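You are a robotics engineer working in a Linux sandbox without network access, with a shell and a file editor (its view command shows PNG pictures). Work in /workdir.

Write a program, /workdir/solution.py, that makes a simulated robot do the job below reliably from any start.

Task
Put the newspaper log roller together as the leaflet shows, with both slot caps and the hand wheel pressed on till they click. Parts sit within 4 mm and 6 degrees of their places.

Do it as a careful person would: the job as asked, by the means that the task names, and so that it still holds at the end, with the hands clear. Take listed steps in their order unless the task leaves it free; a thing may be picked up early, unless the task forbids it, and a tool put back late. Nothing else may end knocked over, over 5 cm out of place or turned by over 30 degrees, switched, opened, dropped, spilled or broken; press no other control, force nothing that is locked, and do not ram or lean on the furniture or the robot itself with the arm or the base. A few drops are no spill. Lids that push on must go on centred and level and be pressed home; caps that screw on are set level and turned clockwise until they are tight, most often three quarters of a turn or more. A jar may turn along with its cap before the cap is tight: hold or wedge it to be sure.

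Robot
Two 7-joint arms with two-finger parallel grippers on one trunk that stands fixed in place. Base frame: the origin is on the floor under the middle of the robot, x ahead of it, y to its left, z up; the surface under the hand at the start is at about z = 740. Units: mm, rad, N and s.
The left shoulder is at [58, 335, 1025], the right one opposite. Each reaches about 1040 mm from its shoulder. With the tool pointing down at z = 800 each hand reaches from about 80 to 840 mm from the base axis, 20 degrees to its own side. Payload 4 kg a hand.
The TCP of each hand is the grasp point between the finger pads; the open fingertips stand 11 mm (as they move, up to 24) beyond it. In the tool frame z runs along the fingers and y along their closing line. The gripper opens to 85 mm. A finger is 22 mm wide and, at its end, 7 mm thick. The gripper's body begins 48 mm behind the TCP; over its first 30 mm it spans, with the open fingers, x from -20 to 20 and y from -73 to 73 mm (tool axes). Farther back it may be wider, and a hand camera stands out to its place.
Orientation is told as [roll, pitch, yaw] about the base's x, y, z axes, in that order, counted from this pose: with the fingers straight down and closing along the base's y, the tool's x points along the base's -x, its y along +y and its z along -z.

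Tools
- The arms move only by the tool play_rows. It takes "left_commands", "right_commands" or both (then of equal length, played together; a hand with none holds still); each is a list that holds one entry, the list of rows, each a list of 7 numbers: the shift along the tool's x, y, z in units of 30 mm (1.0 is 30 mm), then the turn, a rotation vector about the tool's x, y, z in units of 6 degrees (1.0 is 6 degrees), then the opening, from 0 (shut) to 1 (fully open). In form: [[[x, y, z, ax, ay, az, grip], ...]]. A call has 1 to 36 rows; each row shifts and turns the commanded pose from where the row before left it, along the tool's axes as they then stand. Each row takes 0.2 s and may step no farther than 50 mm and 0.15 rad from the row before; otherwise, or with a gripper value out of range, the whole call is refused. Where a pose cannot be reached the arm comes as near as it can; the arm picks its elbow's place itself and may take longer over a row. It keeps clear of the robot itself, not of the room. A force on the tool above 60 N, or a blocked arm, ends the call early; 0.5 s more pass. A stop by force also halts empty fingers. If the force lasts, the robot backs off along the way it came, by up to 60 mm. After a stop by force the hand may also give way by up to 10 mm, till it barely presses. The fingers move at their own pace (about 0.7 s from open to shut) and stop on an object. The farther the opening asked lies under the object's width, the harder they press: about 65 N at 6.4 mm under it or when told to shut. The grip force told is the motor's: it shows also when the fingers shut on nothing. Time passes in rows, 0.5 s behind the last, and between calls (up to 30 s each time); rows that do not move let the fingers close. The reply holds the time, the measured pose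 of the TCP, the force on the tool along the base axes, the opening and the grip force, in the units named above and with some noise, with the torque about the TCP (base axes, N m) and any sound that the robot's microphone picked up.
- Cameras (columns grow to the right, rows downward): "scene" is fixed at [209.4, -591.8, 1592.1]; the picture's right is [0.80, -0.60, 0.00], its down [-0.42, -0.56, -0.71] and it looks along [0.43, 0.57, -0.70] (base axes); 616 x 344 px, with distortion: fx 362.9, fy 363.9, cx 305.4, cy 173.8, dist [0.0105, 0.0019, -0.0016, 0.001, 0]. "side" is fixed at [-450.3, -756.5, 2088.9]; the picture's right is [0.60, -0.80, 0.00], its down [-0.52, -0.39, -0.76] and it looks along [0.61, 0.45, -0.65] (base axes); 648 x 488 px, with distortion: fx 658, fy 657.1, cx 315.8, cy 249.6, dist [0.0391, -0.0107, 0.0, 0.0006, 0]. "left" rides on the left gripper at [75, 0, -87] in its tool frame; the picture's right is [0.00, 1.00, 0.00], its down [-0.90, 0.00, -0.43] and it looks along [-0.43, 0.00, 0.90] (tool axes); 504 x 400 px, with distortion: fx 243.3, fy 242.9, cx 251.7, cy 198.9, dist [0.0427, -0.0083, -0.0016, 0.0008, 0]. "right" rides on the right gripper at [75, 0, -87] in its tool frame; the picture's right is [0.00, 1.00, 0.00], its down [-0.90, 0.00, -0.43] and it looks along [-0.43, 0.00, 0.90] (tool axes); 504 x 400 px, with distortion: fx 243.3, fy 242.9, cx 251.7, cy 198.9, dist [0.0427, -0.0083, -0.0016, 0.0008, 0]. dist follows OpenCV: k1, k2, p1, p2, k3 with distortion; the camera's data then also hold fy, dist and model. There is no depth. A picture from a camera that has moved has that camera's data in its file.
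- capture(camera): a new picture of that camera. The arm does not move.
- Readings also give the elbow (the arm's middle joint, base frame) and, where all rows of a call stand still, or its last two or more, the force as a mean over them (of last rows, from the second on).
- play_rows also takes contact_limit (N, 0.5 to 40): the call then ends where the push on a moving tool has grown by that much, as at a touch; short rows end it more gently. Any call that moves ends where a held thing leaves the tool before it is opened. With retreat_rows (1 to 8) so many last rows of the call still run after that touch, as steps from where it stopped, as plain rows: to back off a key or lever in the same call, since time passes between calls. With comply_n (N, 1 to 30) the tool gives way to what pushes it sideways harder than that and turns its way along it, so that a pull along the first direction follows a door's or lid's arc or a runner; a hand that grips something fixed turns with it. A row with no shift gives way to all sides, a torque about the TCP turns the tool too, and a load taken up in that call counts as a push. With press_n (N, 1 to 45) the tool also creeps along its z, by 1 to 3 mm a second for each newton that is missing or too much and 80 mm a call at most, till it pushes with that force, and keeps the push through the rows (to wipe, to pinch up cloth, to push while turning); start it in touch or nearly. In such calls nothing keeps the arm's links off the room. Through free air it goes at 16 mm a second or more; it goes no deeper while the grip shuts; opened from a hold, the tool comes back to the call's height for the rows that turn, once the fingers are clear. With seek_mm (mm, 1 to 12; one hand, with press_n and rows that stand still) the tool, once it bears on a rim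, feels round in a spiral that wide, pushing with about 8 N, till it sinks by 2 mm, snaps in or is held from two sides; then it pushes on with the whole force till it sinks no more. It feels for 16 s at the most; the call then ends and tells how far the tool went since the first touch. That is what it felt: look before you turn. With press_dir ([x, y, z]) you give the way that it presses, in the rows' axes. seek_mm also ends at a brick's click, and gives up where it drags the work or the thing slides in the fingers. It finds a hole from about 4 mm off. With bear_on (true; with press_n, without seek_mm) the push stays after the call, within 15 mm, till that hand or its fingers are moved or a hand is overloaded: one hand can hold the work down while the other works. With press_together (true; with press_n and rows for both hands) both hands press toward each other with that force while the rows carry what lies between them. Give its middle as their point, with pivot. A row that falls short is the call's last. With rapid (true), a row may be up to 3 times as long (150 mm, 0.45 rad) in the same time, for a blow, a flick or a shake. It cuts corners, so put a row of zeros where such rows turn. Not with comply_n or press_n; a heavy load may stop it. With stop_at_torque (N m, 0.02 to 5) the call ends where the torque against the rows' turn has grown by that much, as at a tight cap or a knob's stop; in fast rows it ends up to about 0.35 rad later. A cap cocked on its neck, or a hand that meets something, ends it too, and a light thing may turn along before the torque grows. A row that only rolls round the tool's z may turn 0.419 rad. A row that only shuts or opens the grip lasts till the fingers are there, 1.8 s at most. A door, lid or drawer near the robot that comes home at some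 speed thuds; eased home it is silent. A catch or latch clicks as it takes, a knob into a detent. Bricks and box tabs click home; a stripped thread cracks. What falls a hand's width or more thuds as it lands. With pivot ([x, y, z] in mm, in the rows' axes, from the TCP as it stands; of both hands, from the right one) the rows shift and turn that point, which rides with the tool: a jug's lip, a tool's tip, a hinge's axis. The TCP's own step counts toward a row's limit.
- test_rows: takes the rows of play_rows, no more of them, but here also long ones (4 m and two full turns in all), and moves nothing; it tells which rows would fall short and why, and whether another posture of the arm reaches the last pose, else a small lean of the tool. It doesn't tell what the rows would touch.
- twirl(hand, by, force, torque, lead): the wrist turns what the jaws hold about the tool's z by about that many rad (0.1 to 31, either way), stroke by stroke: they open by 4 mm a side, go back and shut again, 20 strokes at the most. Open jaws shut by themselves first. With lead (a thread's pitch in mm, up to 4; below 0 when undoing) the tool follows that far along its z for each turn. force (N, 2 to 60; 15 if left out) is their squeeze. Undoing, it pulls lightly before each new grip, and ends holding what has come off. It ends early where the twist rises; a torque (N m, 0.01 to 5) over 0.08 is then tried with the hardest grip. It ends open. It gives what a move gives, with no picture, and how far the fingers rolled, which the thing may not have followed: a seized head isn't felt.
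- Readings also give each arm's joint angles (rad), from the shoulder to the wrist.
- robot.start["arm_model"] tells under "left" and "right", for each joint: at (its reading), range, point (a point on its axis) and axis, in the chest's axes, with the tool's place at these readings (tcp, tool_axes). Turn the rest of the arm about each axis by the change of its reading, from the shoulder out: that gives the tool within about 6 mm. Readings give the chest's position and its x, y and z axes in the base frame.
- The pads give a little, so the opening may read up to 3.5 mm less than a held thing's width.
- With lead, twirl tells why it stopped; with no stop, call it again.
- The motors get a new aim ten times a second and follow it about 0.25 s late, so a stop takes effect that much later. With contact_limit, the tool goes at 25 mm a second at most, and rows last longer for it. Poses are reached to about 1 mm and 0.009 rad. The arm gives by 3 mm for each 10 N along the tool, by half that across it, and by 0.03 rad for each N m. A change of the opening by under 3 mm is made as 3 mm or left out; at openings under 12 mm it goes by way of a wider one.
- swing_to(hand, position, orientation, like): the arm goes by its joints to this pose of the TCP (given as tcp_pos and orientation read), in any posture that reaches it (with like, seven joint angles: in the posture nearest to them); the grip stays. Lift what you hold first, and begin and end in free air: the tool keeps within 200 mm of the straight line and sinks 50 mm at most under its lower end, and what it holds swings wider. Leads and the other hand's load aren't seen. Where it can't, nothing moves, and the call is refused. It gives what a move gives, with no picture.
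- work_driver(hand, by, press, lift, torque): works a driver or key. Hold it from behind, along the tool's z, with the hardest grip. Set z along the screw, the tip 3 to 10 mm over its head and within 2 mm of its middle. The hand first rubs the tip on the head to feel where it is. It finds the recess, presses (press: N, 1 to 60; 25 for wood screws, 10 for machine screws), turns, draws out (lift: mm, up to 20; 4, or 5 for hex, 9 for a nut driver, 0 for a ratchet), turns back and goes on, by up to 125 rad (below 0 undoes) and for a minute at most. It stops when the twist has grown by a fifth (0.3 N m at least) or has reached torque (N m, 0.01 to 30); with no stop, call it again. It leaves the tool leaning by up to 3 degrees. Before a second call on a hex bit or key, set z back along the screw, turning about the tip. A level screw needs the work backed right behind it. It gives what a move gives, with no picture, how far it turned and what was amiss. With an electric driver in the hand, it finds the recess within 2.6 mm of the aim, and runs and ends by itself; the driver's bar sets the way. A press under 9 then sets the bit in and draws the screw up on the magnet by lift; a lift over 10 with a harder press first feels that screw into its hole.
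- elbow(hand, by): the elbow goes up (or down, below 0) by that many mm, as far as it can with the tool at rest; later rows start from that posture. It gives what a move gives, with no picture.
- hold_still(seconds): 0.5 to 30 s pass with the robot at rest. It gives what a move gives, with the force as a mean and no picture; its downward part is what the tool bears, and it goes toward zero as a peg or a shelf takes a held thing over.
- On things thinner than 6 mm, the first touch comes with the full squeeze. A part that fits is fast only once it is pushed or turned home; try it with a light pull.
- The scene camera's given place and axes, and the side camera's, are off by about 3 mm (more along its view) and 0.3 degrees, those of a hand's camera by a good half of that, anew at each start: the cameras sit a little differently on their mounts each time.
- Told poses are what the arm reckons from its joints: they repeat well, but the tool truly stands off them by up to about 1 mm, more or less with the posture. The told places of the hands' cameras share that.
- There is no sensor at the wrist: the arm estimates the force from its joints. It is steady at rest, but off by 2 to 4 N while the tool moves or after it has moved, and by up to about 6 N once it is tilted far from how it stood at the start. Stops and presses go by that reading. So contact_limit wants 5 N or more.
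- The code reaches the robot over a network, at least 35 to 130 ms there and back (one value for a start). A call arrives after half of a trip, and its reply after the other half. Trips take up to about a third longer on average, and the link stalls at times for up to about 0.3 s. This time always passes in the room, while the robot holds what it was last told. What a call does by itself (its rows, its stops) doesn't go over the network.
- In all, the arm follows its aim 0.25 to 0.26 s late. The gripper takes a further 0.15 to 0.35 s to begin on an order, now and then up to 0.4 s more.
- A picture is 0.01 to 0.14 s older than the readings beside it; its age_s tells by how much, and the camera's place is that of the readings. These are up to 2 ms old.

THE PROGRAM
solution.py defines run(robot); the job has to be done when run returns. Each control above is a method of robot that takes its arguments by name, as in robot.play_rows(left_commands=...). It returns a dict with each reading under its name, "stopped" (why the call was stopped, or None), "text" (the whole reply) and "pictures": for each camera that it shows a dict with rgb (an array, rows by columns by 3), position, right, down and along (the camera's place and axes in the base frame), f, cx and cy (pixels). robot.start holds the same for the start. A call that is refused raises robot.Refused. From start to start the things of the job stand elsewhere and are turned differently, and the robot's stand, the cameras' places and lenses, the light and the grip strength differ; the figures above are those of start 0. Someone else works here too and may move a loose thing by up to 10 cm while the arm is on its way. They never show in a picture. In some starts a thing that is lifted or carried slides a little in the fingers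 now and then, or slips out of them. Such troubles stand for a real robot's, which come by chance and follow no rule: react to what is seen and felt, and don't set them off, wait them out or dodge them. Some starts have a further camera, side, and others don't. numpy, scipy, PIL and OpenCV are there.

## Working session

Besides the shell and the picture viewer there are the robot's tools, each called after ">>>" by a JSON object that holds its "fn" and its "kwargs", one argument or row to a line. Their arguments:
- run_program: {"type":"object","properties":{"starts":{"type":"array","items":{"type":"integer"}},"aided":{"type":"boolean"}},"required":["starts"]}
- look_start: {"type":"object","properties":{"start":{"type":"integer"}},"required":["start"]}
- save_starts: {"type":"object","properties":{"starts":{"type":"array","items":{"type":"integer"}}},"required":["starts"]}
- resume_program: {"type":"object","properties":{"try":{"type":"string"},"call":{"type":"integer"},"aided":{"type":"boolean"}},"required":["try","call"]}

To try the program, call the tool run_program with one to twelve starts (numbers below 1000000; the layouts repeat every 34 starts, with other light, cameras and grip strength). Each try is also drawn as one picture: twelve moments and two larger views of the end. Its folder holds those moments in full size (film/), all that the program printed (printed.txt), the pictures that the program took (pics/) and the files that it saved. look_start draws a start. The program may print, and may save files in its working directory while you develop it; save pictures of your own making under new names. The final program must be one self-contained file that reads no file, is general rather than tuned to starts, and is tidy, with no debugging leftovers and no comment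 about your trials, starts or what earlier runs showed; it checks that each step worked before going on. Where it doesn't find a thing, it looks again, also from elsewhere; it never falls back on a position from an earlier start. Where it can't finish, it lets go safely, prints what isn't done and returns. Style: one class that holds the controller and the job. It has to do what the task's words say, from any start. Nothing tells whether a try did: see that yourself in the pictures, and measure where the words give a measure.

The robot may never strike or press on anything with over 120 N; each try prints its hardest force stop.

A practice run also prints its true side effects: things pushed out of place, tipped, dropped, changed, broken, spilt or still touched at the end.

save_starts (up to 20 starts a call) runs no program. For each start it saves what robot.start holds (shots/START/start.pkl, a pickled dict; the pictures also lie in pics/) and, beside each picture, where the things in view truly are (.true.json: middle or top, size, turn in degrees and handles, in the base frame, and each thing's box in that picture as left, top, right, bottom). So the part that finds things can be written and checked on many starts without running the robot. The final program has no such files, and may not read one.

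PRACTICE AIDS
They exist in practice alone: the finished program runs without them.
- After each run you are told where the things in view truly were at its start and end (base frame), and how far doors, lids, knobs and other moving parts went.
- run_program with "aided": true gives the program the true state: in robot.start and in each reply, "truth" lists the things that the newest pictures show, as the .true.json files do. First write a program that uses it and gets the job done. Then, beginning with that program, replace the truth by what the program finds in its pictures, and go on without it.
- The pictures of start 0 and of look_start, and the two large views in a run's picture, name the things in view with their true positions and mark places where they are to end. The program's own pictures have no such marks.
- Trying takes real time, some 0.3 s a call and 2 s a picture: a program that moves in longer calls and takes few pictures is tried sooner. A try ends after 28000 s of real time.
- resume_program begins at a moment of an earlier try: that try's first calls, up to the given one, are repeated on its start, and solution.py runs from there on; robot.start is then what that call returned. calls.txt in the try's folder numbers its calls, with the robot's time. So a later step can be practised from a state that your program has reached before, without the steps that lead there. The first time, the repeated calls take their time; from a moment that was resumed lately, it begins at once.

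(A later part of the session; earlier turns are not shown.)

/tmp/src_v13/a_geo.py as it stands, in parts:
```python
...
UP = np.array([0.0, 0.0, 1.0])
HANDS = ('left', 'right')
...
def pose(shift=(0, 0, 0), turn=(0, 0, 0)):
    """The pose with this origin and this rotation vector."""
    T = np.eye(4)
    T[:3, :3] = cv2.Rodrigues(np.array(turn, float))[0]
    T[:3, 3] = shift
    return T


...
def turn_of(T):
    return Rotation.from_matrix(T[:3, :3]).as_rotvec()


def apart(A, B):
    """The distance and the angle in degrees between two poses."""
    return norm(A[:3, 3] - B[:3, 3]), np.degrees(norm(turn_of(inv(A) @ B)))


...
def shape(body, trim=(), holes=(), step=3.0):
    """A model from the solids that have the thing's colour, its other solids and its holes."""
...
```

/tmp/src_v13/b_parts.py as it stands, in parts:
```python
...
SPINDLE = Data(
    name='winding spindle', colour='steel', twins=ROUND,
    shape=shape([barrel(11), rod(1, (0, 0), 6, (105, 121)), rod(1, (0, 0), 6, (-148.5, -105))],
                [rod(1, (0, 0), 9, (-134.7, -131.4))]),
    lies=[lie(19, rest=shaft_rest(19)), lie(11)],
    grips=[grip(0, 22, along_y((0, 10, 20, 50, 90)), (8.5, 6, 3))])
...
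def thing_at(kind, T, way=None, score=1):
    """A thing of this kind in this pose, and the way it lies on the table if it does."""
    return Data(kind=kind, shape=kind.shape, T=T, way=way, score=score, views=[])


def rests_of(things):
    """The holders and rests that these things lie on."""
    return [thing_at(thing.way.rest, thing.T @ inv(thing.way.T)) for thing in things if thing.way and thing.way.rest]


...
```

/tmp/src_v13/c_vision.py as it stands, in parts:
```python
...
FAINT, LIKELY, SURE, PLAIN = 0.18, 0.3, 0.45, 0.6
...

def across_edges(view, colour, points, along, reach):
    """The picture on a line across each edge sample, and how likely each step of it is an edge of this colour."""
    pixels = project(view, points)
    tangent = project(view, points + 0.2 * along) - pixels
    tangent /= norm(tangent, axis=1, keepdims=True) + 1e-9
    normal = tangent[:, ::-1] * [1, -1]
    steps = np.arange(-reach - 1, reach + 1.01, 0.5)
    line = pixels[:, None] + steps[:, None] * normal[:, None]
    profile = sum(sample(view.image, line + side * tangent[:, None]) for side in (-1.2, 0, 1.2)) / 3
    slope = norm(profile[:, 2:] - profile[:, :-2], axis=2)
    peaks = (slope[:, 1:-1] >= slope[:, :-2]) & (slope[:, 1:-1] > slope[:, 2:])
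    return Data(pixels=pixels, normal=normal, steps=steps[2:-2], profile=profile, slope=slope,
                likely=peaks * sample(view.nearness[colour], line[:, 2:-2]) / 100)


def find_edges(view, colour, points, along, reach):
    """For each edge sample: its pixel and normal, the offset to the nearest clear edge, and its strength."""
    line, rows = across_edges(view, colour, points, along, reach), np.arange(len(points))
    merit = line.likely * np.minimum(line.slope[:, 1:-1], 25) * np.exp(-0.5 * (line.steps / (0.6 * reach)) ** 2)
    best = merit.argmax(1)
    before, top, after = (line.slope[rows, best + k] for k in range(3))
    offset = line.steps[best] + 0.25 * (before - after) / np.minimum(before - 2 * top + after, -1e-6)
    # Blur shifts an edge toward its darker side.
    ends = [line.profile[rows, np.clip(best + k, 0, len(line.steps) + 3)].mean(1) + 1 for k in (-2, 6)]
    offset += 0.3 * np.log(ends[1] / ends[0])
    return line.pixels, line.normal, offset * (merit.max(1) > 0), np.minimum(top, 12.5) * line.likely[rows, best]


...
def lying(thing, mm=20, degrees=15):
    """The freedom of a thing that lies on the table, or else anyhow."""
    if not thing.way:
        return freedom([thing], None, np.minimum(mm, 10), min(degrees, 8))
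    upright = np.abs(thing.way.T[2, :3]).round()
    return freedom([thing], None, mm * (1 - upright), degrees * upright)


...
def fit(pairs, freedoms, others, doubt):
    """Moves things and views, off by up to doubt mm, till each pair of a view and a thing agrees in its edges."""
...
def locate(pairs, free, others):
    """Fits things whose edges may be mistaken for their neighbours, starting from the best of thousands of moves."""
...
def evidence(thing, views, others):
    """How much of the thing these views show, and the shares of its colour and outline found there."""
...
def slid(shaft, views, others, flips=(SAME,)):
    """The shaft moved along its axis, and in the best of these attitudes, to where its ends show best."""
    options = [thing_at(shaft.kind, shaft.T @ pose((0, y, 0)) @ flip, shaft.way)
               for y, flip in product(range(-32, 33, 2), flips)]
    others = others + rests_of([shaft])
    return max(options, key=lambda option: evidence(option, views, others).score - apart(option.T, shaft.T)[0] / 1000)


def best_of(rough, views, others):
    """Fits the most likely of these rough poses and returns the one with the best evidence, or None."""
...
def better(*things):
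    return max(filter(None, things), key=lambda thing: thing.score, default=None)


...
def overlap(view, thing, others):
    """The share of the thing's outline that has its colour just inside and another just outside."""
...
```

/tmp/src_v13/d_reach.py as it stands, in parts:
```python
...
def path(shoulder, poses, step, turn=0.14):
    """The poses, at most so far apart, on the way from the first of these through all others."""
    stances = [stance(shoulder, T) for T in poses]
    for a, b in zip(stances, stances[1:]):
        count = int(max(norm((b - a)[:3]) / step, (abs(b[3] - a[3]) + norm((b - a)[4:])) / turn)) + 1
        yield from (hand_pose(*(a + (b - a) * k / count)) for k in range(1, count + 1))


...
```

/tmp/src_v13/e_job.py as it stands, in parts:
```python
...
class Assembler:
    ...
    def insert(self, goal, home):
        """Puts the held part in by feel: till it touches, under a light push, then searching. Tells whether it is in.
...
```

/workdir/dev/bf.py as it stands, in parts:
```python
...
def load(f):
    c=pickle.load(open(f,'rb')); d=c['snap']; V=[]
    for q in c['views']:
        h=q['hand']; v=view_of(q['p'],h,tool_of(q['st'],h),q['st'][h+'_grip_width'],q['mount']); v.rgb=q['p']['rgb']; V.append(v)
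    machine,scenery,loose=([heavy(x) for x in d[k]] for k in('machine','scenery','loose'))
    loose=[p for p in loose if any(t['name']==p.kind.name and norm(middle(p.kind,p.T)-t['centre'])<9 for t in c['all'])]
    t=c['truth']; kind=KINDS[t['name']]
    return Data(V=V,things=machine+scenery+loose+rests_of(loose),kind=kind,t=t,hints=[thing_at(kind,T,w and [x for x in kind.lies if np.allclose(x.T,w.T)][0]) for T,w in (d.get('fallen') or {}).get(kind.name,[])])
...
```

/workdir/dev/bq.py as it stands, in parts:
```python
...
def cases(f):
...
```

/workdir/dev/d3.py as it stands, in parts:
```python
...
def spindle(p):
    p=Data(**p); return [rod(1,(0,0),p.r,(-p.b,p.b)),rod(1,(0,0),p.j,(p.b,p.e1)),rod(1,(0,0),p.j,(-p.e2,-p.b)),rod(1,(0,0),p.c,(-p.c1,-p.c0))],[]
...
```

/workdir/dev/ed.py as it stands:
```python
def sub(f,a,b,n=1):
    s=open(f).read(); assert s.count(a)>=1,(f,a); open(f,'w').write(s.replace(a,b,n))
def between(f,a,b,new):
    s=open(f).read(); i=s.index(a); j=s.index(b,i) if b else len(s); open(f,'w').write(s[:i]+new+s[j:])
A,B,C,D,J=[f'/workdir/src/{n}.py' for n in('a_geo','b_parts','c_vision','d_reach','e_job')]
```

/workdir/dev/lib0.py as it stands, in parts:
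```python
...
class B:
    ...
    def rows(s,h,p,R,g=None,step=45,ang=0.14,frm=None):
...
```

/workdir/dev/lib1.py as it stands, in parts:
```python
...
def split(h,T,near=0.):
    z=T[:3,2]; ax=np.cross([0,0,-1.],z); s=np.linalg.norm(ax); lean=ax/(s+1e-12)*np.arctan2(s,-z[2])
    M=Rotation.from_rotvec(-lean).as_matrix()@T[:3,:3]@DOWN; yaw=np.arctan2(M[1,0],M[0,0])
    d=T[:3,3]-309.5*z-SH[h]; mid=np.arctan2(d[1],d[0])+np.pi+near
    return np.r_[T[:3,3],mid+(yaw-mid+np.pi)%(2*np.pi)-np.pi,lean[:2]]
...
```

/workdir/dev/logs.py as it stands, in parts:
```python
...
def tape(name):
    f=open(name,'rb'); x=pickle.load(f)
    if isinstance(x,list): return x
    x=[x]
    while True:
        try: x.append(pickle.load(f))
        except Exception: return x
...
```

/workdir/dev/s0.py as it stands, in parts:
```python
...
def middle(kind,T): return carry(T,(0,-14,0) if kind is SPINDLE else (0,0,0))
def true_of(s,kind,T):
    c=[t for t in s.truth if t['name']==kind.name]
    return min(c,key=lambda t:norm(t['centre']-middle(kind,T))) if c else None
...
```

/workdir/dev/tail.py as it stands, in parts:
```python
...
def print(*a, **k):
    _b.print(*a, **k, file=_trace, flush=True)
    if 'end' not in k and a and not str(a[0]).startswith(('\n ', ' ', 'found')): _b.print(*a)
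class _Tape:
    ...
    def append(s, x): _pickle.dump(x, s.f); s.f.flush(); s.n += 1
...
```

View /workdir/view/a.png

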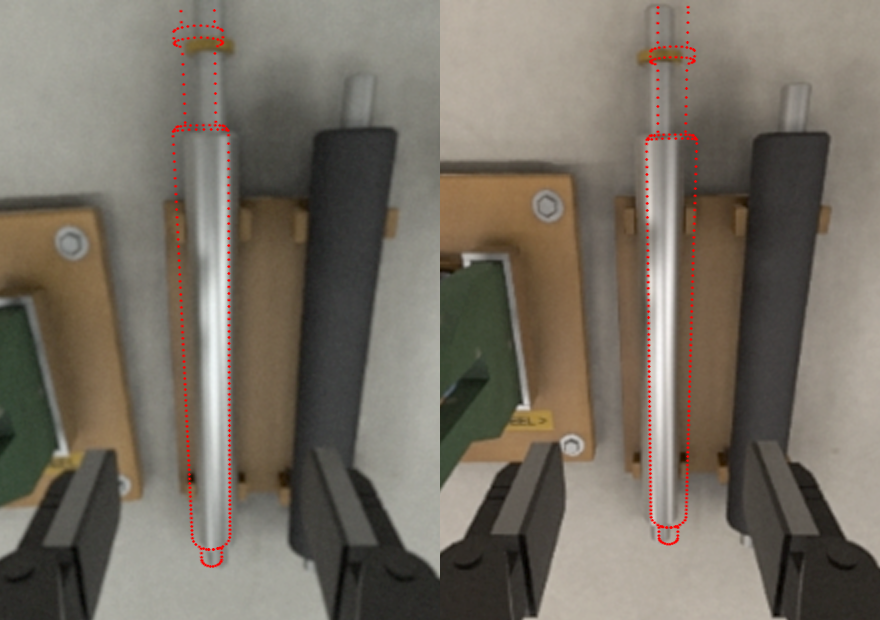

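```bash
cd /workdir && cat > dev/bq2.py <<'E'
# spindle picks with perturbed priors, for several versions of seen_again
from bq import *
def wide(part,views,others):
    seen=best_of([thing_at(part.kind, part.T, part.way)], views, others); around=others+rests_of([seen])
    locate([(view, seen) for view in views], lying(seen, 1 + seen.shape.extent / 40, 0.7), around)
    seen.score = evidence(seen, views, around).score; return seen
def narrow(part,views,others,doubt,step,slide=False):
    best=None
    for a in np.arange(-6,6.1,step):
        seen=thing_at(part.kind,part.T@pose((a,0,0)),part.way); around=others+rests_of([seen])
        fit([(v,seen) for v in views],[lying(seen)],around,doubt); seen.score=evidence(seen,views,around).score; best=better(best,seen)
    if slide:
        seen=slid(best,views,others); around=others+rests_of([seen]); fit([(v,seen) for v in views],[lying(seen)],around,doubt); seen.score=evidence(seen,views,around).score; best=better(best,seen)
    return best
NAMES=['wide','n1.5','n2.5','n1.5s','n2.5s']
def two(f):
    out=[]; n=0; rng=np.random.default_rng(len(f)+int(f[-7:-4]))
    for s in cases(f):
        if s.part.kind is not SPINDLE or (n:=n+1)>1: continue
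        T0=s.part.T
        for k in range(3):
            s.part.T=T0@pose(rng.normal(0,2,3)*(1,1,0)*(k>0),UP*rng.normal(0,.01)*(k>0)); a=(s.part,[s.view],s.others)
            R=[wide(*a),narrow(*a,1.5,2),narrow(*a,2.5,2),narrow(*a,1.5,2,True),narrow(*a,2.5,2,True)]
            out.append((f[6:-4],s.call,k,[(x.score,*np.abs((middle(SPINDLE,x.T)-s.true)@x.T[:3,:2])) for x in R]))
    return out
if __name__=='__main__':
    with Pool(2) as p: R=sum(p.map(two,sorted(glob.glob('picks/*.pkl')),1),[])
    A=np.array([r[3] for r in R]); pickle.dump(R,open('/tmp/q2.pkl','wb'))
    def show(n,B): print(n,len(B),'low',(B[:,0]<.45).sum(),'across>3',(B[:,1]>3).sum(),'along>4',(B[:,2]>4).sum(),'score',np.percentile(B[:,0],[0,5,50]).round(2).tolist(),'across',np.percentile(B[:,1],[50,95,100]),'along',np.percentile(B[:,2],[50,95,100]))
    for k,n in enumerate(NAMES):
        show(n,A[:,k])
        if k: show('  +wide',np.where((A[:,k,0]>A[:,0,0])[:,None],A[:,k],A[:,0]))
E
export OMP_NUM_THREADS=1 OPENBLAS_NUM_THREADS=1; time python3 dev/bq2.py
```

```text
wide 258 low 19 across>3 28 along>4 2 score [0.32, 0.4, 0.72] across [ 0.4  5.3 11. ] along [ 1.3  2.5 33.7]
n1.5 258 low 12 across>3 6 along>4 19 score [0.22, 0.45, 0.67] across [0.4 1.9 5.1] along [1.4 5.  8. ]
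  +wide 258 low 4 across>3 5 along>4 1 score [0.36, 0.55, 0.73] across [0.3 1.3 5.1] along [1.1 2.5 5. ]
n2.5 258 low 9 across>3 6 along>4 20 score [0.22, 0.46, 0.68] across [0.4 1.7 4.9] along [1.4 4.9 8. ]
  +wide 258 low 4 across>3 4 along>4 1 score [0.4, 0.55, 0.73] across [0.3 1.2 4.9] along [1.1 2.5 5. ]
n1.5s 258 low 4 across>3 6 along>4 2 score [0.39, 0.53, 0.72] across [0.4 2.  5.1] along [1.  2.3 5.2]
  +wide 258 low 3 across>3 4 along>4 1 score [0.39, 0.62, 0.74] across [0.3 1.3 5.1] along [1.  2.2 5. ]
n2.5s 258 low 2 across>3 6 along>4 2 score [0.4, 0.56, 0.73] across [0.4 1.8 4.9] along [1.  2.2 5.2]
  +wide 258 low 2 across>3 4 along>4 1 score [0.4, 0.62, 0.74] across [0.3 1.2 4.9] along [1.  2.2 5. ]
real	3m0.028s
user	5m42.400s
sys	0m1.322s
```

```bash
cd /workdir && cat > /tmp/q5.py <<'E'
import sys; sys.path.insert(0,'dev')
from bq import *
R=pickle.load(open('/tmp/q2.pkl','rb')); bad=sorted({r[0] for r in R if (b:=max(r[3][0],r[3][4]))[0]<.55 or b[1]>3}); print(bad)
np.set_printoptions(precision=2)
for f in bad[:5]:
    s=next(s for s in cases(f'picks/{f}.pkl') if s.part.kind is SPINDLE); t=true_of(s,SPINDLE,s.part.T)
    T=s.part.T.copy(); T[:3,3]+=s.true-middle(SPINDLE,T); around=s.others+rests_of([s.part]); rows=[]
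    for a in np.arange(-6,6.1,1):
        x=thing_at(SPINDLE,T@pose((a,0,0)),s.part.way); e=evidence(x,[s.view],around); rows.append((e.colour,e.edges,e.score,overlap(s.view,x,around)))
    print(f,[(r[2],np.round(max(r[3][0],r[3][4]),2).tolist()) for r in R if r[0]==f]); print(np.array(rows).T)
E
python3 /tmp/q5.py
```

```text
['044_start194', '045_start196', '045_start197', '045_start200']
044_start194 [(0, [0.74, 4.89, 2.19]), (1, [0.71, 4.94, 2.47]), (2, [0.73, 4.88, 2.46])]
[[ 0.61  0.65  0.71  0.73  0.75  0.79  0.82  0.83  0.86  0.89  0.95  0.97  0.98]
 [ 0.23  0.26  0.3   0.31  0.28  0.3   0.36  0.29  0.21  0.3   0.44  0.38  0.33]
 [ 0.14  0.17  0.21  0.22  0.21  0.23  0.3   0.24  0.18  0.27  0.41  0.37  0.33]
 [ 0.    0.   -0.   -0.01 -0.01 -0.01  0.    0.    0.    0.12  0.22  0.28  0.33]]
045_start196 [(0, [0.48, 0.48, 1.73]), (1, [0.4, 3.72, 2.04]), (2, [0.48, 0.91, 1.6])]
[[0.79 0.81 0.83 0.86 0.89 0.95 0.97 0.98 0.95 0.94 0.87 0.83 0.79]
 [0.38 0.41 0.39 0.29 0.35 0.47 0.46 0.44 0.4  0.37 0.44 0.43 0.39]
 [0.3  0.33 0.33 0.25 0.31 0.44 0.45 0.44 0.38 0.35 0.39 0.36 0.31]
 [0.   0.   0.01 0.11 0.2  0.22 0.32 0.29 0.24 0.17 0.08 0.   0.  ]]
045_start197 [(0, [0.56, 0.06, 1.26]), (1, [0.62, 0.04, 0.74]), (2, [0.55, 0.01, 1.03])]
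[[0.8  0.83 0.86 0.88 0.92 0.96 1.   0.99 0.97 0.94 0.9  0.85 0.81]
 [0.31 0.41 0.37 0.21 0.34 0.45 0.52 0.39 0.29 0.42 0.43 0.33 0.24]
 [0.25 0.34 0.32 0.19 0.32 0.43 0.52 0.39 0.28 0.39 0.39 0.28 0.19]
 [0.   0.   0.   0.   0.13 0.25 0.38 0.37 0.2  0.06 0.   0.   0.  ]]
045_start200 [(0, [0.62, 1.1, 2.47]), (1, [0.63, 0.81, 2.11]), (2, [0.43, 0.63, 4.99])]
[[0.8  0.83 0.86 0.88 0.92 0.95 0.96 0.94 0.89 0.86 0.83 0.77 0.72]
 [0.39 0.39 0.33 0.35 0.4  0.38 0.33 0.29 0.34 0.44 0.47 0.42 0.31]
 [0.31 0.32 0.29 0.31 0.37 0.36 0.31 0.27 0.3  0.38 0.39 0.32 0.23]
 [0.   0.06 0.18 0.19 0.2  0.23 0.22 0.2  0.18 0.15 0.03 0.   0.  ]]
```

```bash
cd /workdir && cat > dev/bq3.py <<'E'
# spindle picks: chroma weight in the edge profile
import bq, bq2
from bq import *
import s0
SRC=open('src/c_vision.py').read(); fn=SRC[SRC.index('def across_edges'):SRC.index('def find_edges')]
exec(fn.replace("    slope = norm(profile[:, 2:] - profile[:, :-2], axis=2)","    change = profile[:, 2:] - profile[:, :-2]; grey = change.mean(2, keepdims=True)\n    slope = norm(K[0] * grey + K[1] * (change - grey) if colour == 'steel' else change, axis=2)"),vars(s0)); s0.K=[1,1]
KS=[(1,1),(1,2),(1,3),(.7,2),(.7,3),(.5,2)]
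def three(f):
    out=[]; n=0; rng=np.random.default_rng(len(f)+int(f[-7:-4]))
    for s in cases(f):
        if s.part.kind is not SPINDLE or (n:=n+1)>1 or '194' in f: continue
        T0=s.part.T
        for k in range(2):
            s.part.T=T0@pose(rng.normal(0,2,3)*(1,1,0)*(k>0),UP*rng.normal(0,.01)*(k>0)); a=(s.part,[s.view],s.others); R=[]
            for K in KS:
                s0.K[:]=K; x=bq2.wide(*a); y=better(x,bq2.narrow(*a,2.5,3))
                R.append([(z.score,*np.abs((middle(SPINDLE,z.T)-s.true)@z.T[:3,:2])) for z in (x,y)])
            out.append((f[6:-4],s.call,k,R))
    return out
if __name__=='__main__':
    with Pool(2) as p: R=sum(p.map(three,sorted(glob.glob('picks/*.pkl')),1),[])
    A=np.array([r[3] for r in R]); pickle.dump(R,open('/tmp/q3.pkl','wb'))
    def show(n,B): print(n,len(B),'low',(B[:,0]<.45).sum(),'across>3',(B[:,1]>3).sum(),'along>4',(B[:,2]>4).sum(),'score',np.percentile(B[:,0],[0,5,50]).round(2).tolist(),'across',np.percentile(B[:,1],[50,95,100]),'along',np.percentile(B[:,2],[50,95,100]))
    for k,n in enumerate(KS): show(n,A[:,k,0]); show('  +narrow',A[:,k,1])
E
export OMP_NUM_THREADS=1 OPENBLAS_NUM_THREADS=1; time python3 dev/bq3.py; grep -A3 "winding spindle" runs/044_start194/trace.txt | cut -c1-150 | head -6; python3 dev/tt.py runs/044_start194 "winding spindle" | cut -c1-250
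```

```text
(1, 1) 170 low 11 across>3 15 along>4 1 score [0.37, 0.42, 0.72] across [ 0.3  5.4 11. ] along [ 1.2  2.5 33.7]
  +narrow 170 low 3 across>3 0 along>4 1 score [0.4, 0.53, 0.74] across [0.3 1.4 2.1] along [1.1 2.4 4. ]
(1, 2) 170 low 11 across>3 15 along>4 1 score [0.35, 0.42, 0.73] across [ 0.3  5.4 11.1] along [ 1.2  2.5 34. ]
  +narrow 170 low 2 across>3 0 along>4 2 score [0.39, 0.53, 0.73] across [0.3 1.4 2.1] along [1.  2.3 4. ]
(1, 3) 170 low 11 across>3 15 along>4 1 score [0.36, 0.44, 0.72] across [ 0.3  5.6 10.9] along [ 1.2  2.4 33.7]
  +narrow 170 low 2 across>3 1 along>4 0 score [0.4, 0.53, 0.73] across [0.3 1.5 3.5] along [1.  2.3 4. ]
(0.7, 2) 170 low 15 across>3 16 along>4 1 score [0.34, 0.37, 0.69] across [ 0.3  5.5 11.2] along [ 1.2  2.4 34. ]
  +narrow 170 low 5 across>3 2 along>4 0 score [0.35, 0.52, 0.7] across [ 0.3  1.5 10.9] along [1.  2.3 4. ]
(0.7, 3) 170 low 16 across>3 19 along>4 2 score [0.34, 0.39, 0.68] across [ 0.3  4.6 11.4] along [ 1.1  2.4 34. ]
  +narrow 170 low 6 across>3 3 along>4 1 score [0.4, 0.47, 0.7] across [0.3 1.5 5.1] along [1.  2.3 4.1]
(0.5, 2) 170 low 22 across>3 24 along>4 1 score [0.31, 0.35, 0.64] across [ 0.4  7.7 11.2] along [ 1.1  2.3 33.2]
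  +narrow 170 low 10 across>3 4 along>4 0 score [0.35, 0.43, 0.66] across [ 0.3  1.6 11. ] along [1.  2.3 4. ]
  459 winding spindle right 3.9 22 48 [  0. -20. -15.] [0. 0. 1.] skew 0 
   seen 0.73 0.73 [2.6 0.9]   seen 0.72 0.62 [0.8 0. ]
   load [ 1.4 -1.1 20.1] [ 0.5  0.  -0.1] 0.5 drift [-0.  -7.9  0. ]
   load [ 1.6 -0.8 25.1] [ 0.4  0.  -0.2] 0.5 drift [-0.1 -7.6  0.1]
0 star [616.0, -226.0, 759.0] -81.0 90 | 242 play [616.0, -222.0, 759.0] -81.0 90 | 243 play [615.0, -222.0, 783.0] -81.0 90 | 244 play [644.0, -6.0, 920.0] -180.0 90 | 246 play [642.0, -14.0, 916.0] 180.0 90 | 248 play [643.0, -13.0, 921.0] 180.0 90
real	4m37.933s
user	9m0.805s
sys	0m0.912s
```

```bash
cd /workdir && python3 - <<'E'
import sys; sys.path.insert(0,'dev')
from ed import *
between(C,"def seen_again(","def better(",'''def centred(spindle, rough, views, others):
    """The best of a spindle's rough fit and of close fits beside its old pose: its highlight draws a wide fit aside."""
    options = [thing_at(SPINDLE, spindle.T @ pose((aside, 0, 0)), spindle.way) for aside in range(-6, 7, 2)]

    def scored(option):
        around = others + rests_of([option])
        outline = np.mean([overlap(view, option, around) for view in views])
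        option.score, option.views = evidence(option, views, around).score + max(outline, 0) / 3, rough.views
        return option

    def closely_fitted(option):
        fit([(view, option) for view in views], [lying(option)], others + rests_of([option]), 2.5)
        return scored(option)

    best = better(*map(closely_fitted, options))
    return better(scored(rough), best, closely_fitted(slid(best, views, others)))


def seen_again(part, views, others):
    """The part as these views show it, if it lies about where it did; else None."""
    seen = best_of([thing_at(part.kind, part.T, part.way)], views, others)
    locate([(view, seen) for view in views], lying(seen, 1 + seen.shape.extent / 40, 0.7), others + rests_of([seen]))
    seen.score = evidence(seen, views, others + rests_of([seen])).score
    if part.kind is SPINDLE:
        seen = centred(part, seen, views, others)
    return seen if seen.score > SURE else None


''')
E
cat > dev/bq4.py <<'E'
# spindle picks: perturbed priors, and priors 5-10 cm off (must be rejected or end far from the prior at the truth)
from bq import *
def four(f):
    out=[]; n=0; rng=np.random.default_rng(len(f)+int(f[-7:-4]))
    for s in cases(f):
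        if s.part.kind is not SPINDLE or (n:=n+1)>1 or '194' in f: continue
        T0=s.part.T
        for k in range(5):
            a=rng.uniform(0,7); s.part.T=T0@(pose(rng.normal(0,2,3)*(1,1,0)*(k>0),UP*rng.normal(0,.01)*(k>0)) if k<3 else pose(rng.uniform(30,100)*np.array([np.cos(a),np.sin(a),0]),UP*rng.normal(0,.1)))
            t0=time.process_time(); x=seen_again(s.part,[s.view],s.others)
            out.append((f[6:-4],k,(x.score,*np.abs((middle(SPINDLE,x.T)-s.true)@x.T[:3,:2]),apart(x.T,s.part.T)[0]) if x else (0,0,0,0),time.process_time()-t0))
    return out
if __name__=='__main__':
    with Pool(2) as p: R=sum(p.map(four,sorted(glob.glob('picks/*.pkl')),1),[])
    B=np.array([r[2] for r in R if r[1]<3])
    print(len(B),'none',[r[:2] for r in R if r[1]<3 and not r[2][0]],'across>3',(B[:,1]>3).sum(),'along>4',(B[:,2]>4).sum(),'score',np.percentile(B[:,0],[0,2,5,50]).round(2).tolist(),'across',np.percentile(B[:,1],[50,95,100]),'along',np.percentile(B[:,2],[50,95,100]),'cpu',np.mean([r[3] for r in R]))
    print('moved',sum(r[1]>2 for r in R),'accepted (score, across, along, from prior):',[np.round(r[2],2).tolist() for r in R if r[1]>2 and r[2][0]])
E
export OMP_NUM_THREADS=1 OPENBLAS_NUM_THREADS=1; time python3 dev/bq4.py
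```

```text
255 none [] across>3 2 along>4 0 score [0.51, 0.59, 0.7, 0.83] across [0.3 1.2 4.9] along [1.  2.3 4. ] cpu 0.7707868570329415
moved 170 accepted (score, across, along, from prior): [[0.48, 55.86, 103.11, 28.26], [0.76, 0.68, 42.09, 0.52], [0.47, 62.46, 63.97, 7.16], [0.45, 36.07, 52.15, 12.85], [0.7, 32.78, 94.06, 15.81], [0.46, 5.39, 122.3, 15.76], [0.55, 1.02, 74.9, 9.08], [0.57, 0.07, 86.14, 7.29], [0.45, 5.45, 44.87, 4.61], [0.8, 0.45, 0.7, 33.66]]
real	3m5.419s
user	5m45.385s
sys	0m0.981s
```

```bash
cd /workdir && cat dev/cal.py; python3 - <<'E'
import glob,re,numpy as np,sys
sys.path.insert(0,'dev')
from s0 import *
rows=[]
for r in sorted(glob.glob('runs/03[2-5]*')+glob.glob('runs/04[02-5]*')):
    T=open(r+'/trace.txt').read(); d=np.array([[float(x) for x in m.split()] for m in re.findall(r'drift \[([^\]]*)\]',T)])
    S=tape(r+'/snap.pkl'); m=S[-1]['mounts']; b=S[-1]['machine'][0]['T'][:3,3]; tb=np.array([round((b[0]-640)/50)*50+640,round(b[1]/50)*50,740.])
    rows.append((np.percentile(norm(d[:,:2],axis=1),90),r[5:],(b-tb).round(1),*[(m[h][:3,3].round(1),np.degrees(turn_of(m[h])).round(1)) for h in HANDS]))
for x in sorted(rows,key=lambda x:-x[0])[:6]: print(round(x[0],1),*x[1:])
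print(len(rows),np.percentile([x[0] for x in rows],[50,90]))
E
```

```text
# calibration on the survey of runs; draws pads when asked
from s0 import *
from multiprocessing import Pool
np.set_printoptions(precision=2,formatter={'float':lambda x:f'{x:5.2f}'})
def one(run):
    S=list(snaps(run,lambda d:d['n']<11)); vs=[s.view for s in S[:10]]; b=true_base(S[-1]); t0=time.time()
    base=find(BASE,vs,[]); b0=base.T[:3,3]-b; M=calibrate(vs,base)
    return run,M,base.T[:3,3]-b,np.degrees(turn_of(base.T))[2],S[-1].mounts,time.time()-t0
if __name__=='__main__':
    with Pool(2) as P: R=P.map(one,sorted(r for a in sys.argv[1:] for r in glob.glob(f'runs/{a}*')))
    for run,M,e,yaw,old,dt in R: print(run[5:].ljust(12),'base',e[:2],f'{yaw:5.2f}',*[f"{h[0]} {M[h][:3,3]} {np.degrees(turn_of(M[h]))}" for h in HANDS],f'{dt:.0f}s')
    pickle.dump({r[0][5:8]+'_'+r[0].split('start')[1]:r[1:4] for r in R},open('/tmp/cal.pkl','wb'))
7.8 044_start194 [2.8 5.5 0. ] (array([ 3.1,  3.8, -3.2]), array([ 0.2, -0.3, -0.2])) (array([-3.4, -0.5, -2.4]), array([ 0.6, -0.2, -0. ]))
3.5 035_start150 [0.2 2.2 0. ] (array([ 3.1,  0.8, -4.7]), array([ 0.1, -0.3, -0.1])) (array([1.5, 0.2, 0.5]), array([ 0.3, -0.1,  0.2]))
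3.5 045_start200 [2.2 0.5 0. ] (array([-0.7,  0.8, -4.8]), array([ 0.5,  0.2, -0.1])) (array([-0.8,  2.2,  0.2]), array([ 0.3,  0. , -0.1]))
3.4 043_start180 [0.3 1.  0. ] (array([ 0.6, -1.2,  0.5]), array([ 0.3, -0. ,  0.1])) (array([-0.4, -0.6,  2.7]), array([-0.1, -0.1, -0. ]))
3.3 032_start118 [1.5 1.2 0. ] (array([ 2.1,  0.7, -1.6]), array([ 0.4, -0. , -0.1])) (array([-0.7,  1.4, -0.8]), array([ 0.2,  0. , -0.2]))
3.2 035_start146 [0.9 2.  0. ] (array([ 2.2,  2.7, -3.5]), array([ 0. , -0.2, -0. ])) (array([ 1.5, -1.1,  1.9]), array([ 0. , -0.1, -0. ]))
86 [1.8 3.1]
```

```bash
cd /workdir && ls && wc -l src/*.py && cat dev/build.py && cat dev/cal.py
```

```text
cases
closes
dev
firsts
picks
pics
runs
shots
solution.py
src
start0
trace.txt
view
  149 src/a_geo.py
  198 src/b_parts.py
  607 src/c_vision.py
  232 src/d_reach.py
  561 src/e_job.py
 1747 total
import sys,glob
s=''.join(open(f).read() for f in sorted(glob.glob('/workdir/src/*.py')))
if 'final' in sys.argv: s=''.join(l for l in s.splitlines(True) if '#dbg' not in l)
else:
    drop=next((a[5:] for a in sys.argv if a.startswith('drop=')),'{}'); seed=next((a[5:] for a in sys.argv if a.startswith('seed=')),'0')
    if drop[0]!='{': drop=str(dict.fromkeys('trough cheek spindle roller cap board wheel'.split(),float(drop)))
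    s+=f'\n_DROP={drop}; _SEED={seed}\n'+open('/workdir/dev/tail.py').read()
open('/workdir/solution.py','w').write(s)
# calibration on the survey of runs; draws pads when asked
from s0 import *
from multiprocessing import Pool
np.set_printoptions(precision=2,formatter={'float':lambda x:f'{x:5.2f}'})
def one(run):
    S=list(snaps(run,lambda d:d['n']<11)); vs=[s.view for s in S[:10]]; b=true_base(S[-1]); t0=time.time()
    base=find(BASE,vs,[]); b0=base.T[:3,3]-b; M=calibrate(vs,base)
    return run,M,base.T[:3,3]-b,np.degrees(turn_of(base.T))[2],S[-1].mounts,time.time()-t0
if __name__=='__main__':
    with Pool(2) as P: R=P.map(one,sorted(r for a in sys.argv[1:] for r in glob.glob(f'runs/{a}*')))
    for run,M,e,yaw,old,dt in R: print(run[5:].ljust(12),'base',e[:2],f'{yaw:5.2f}',*[f"{h[0]} {M[h][:3,3]} {np.degrees(turn_of(M[h]))}" for h in HANDS],f'{dt:.0f}s')
    pickle.dump({r[0][5:8]+'_'+r[0].split('start')[1]:r[1:4] for r in R},open('/tmp/cal.pkl','wb'))
```

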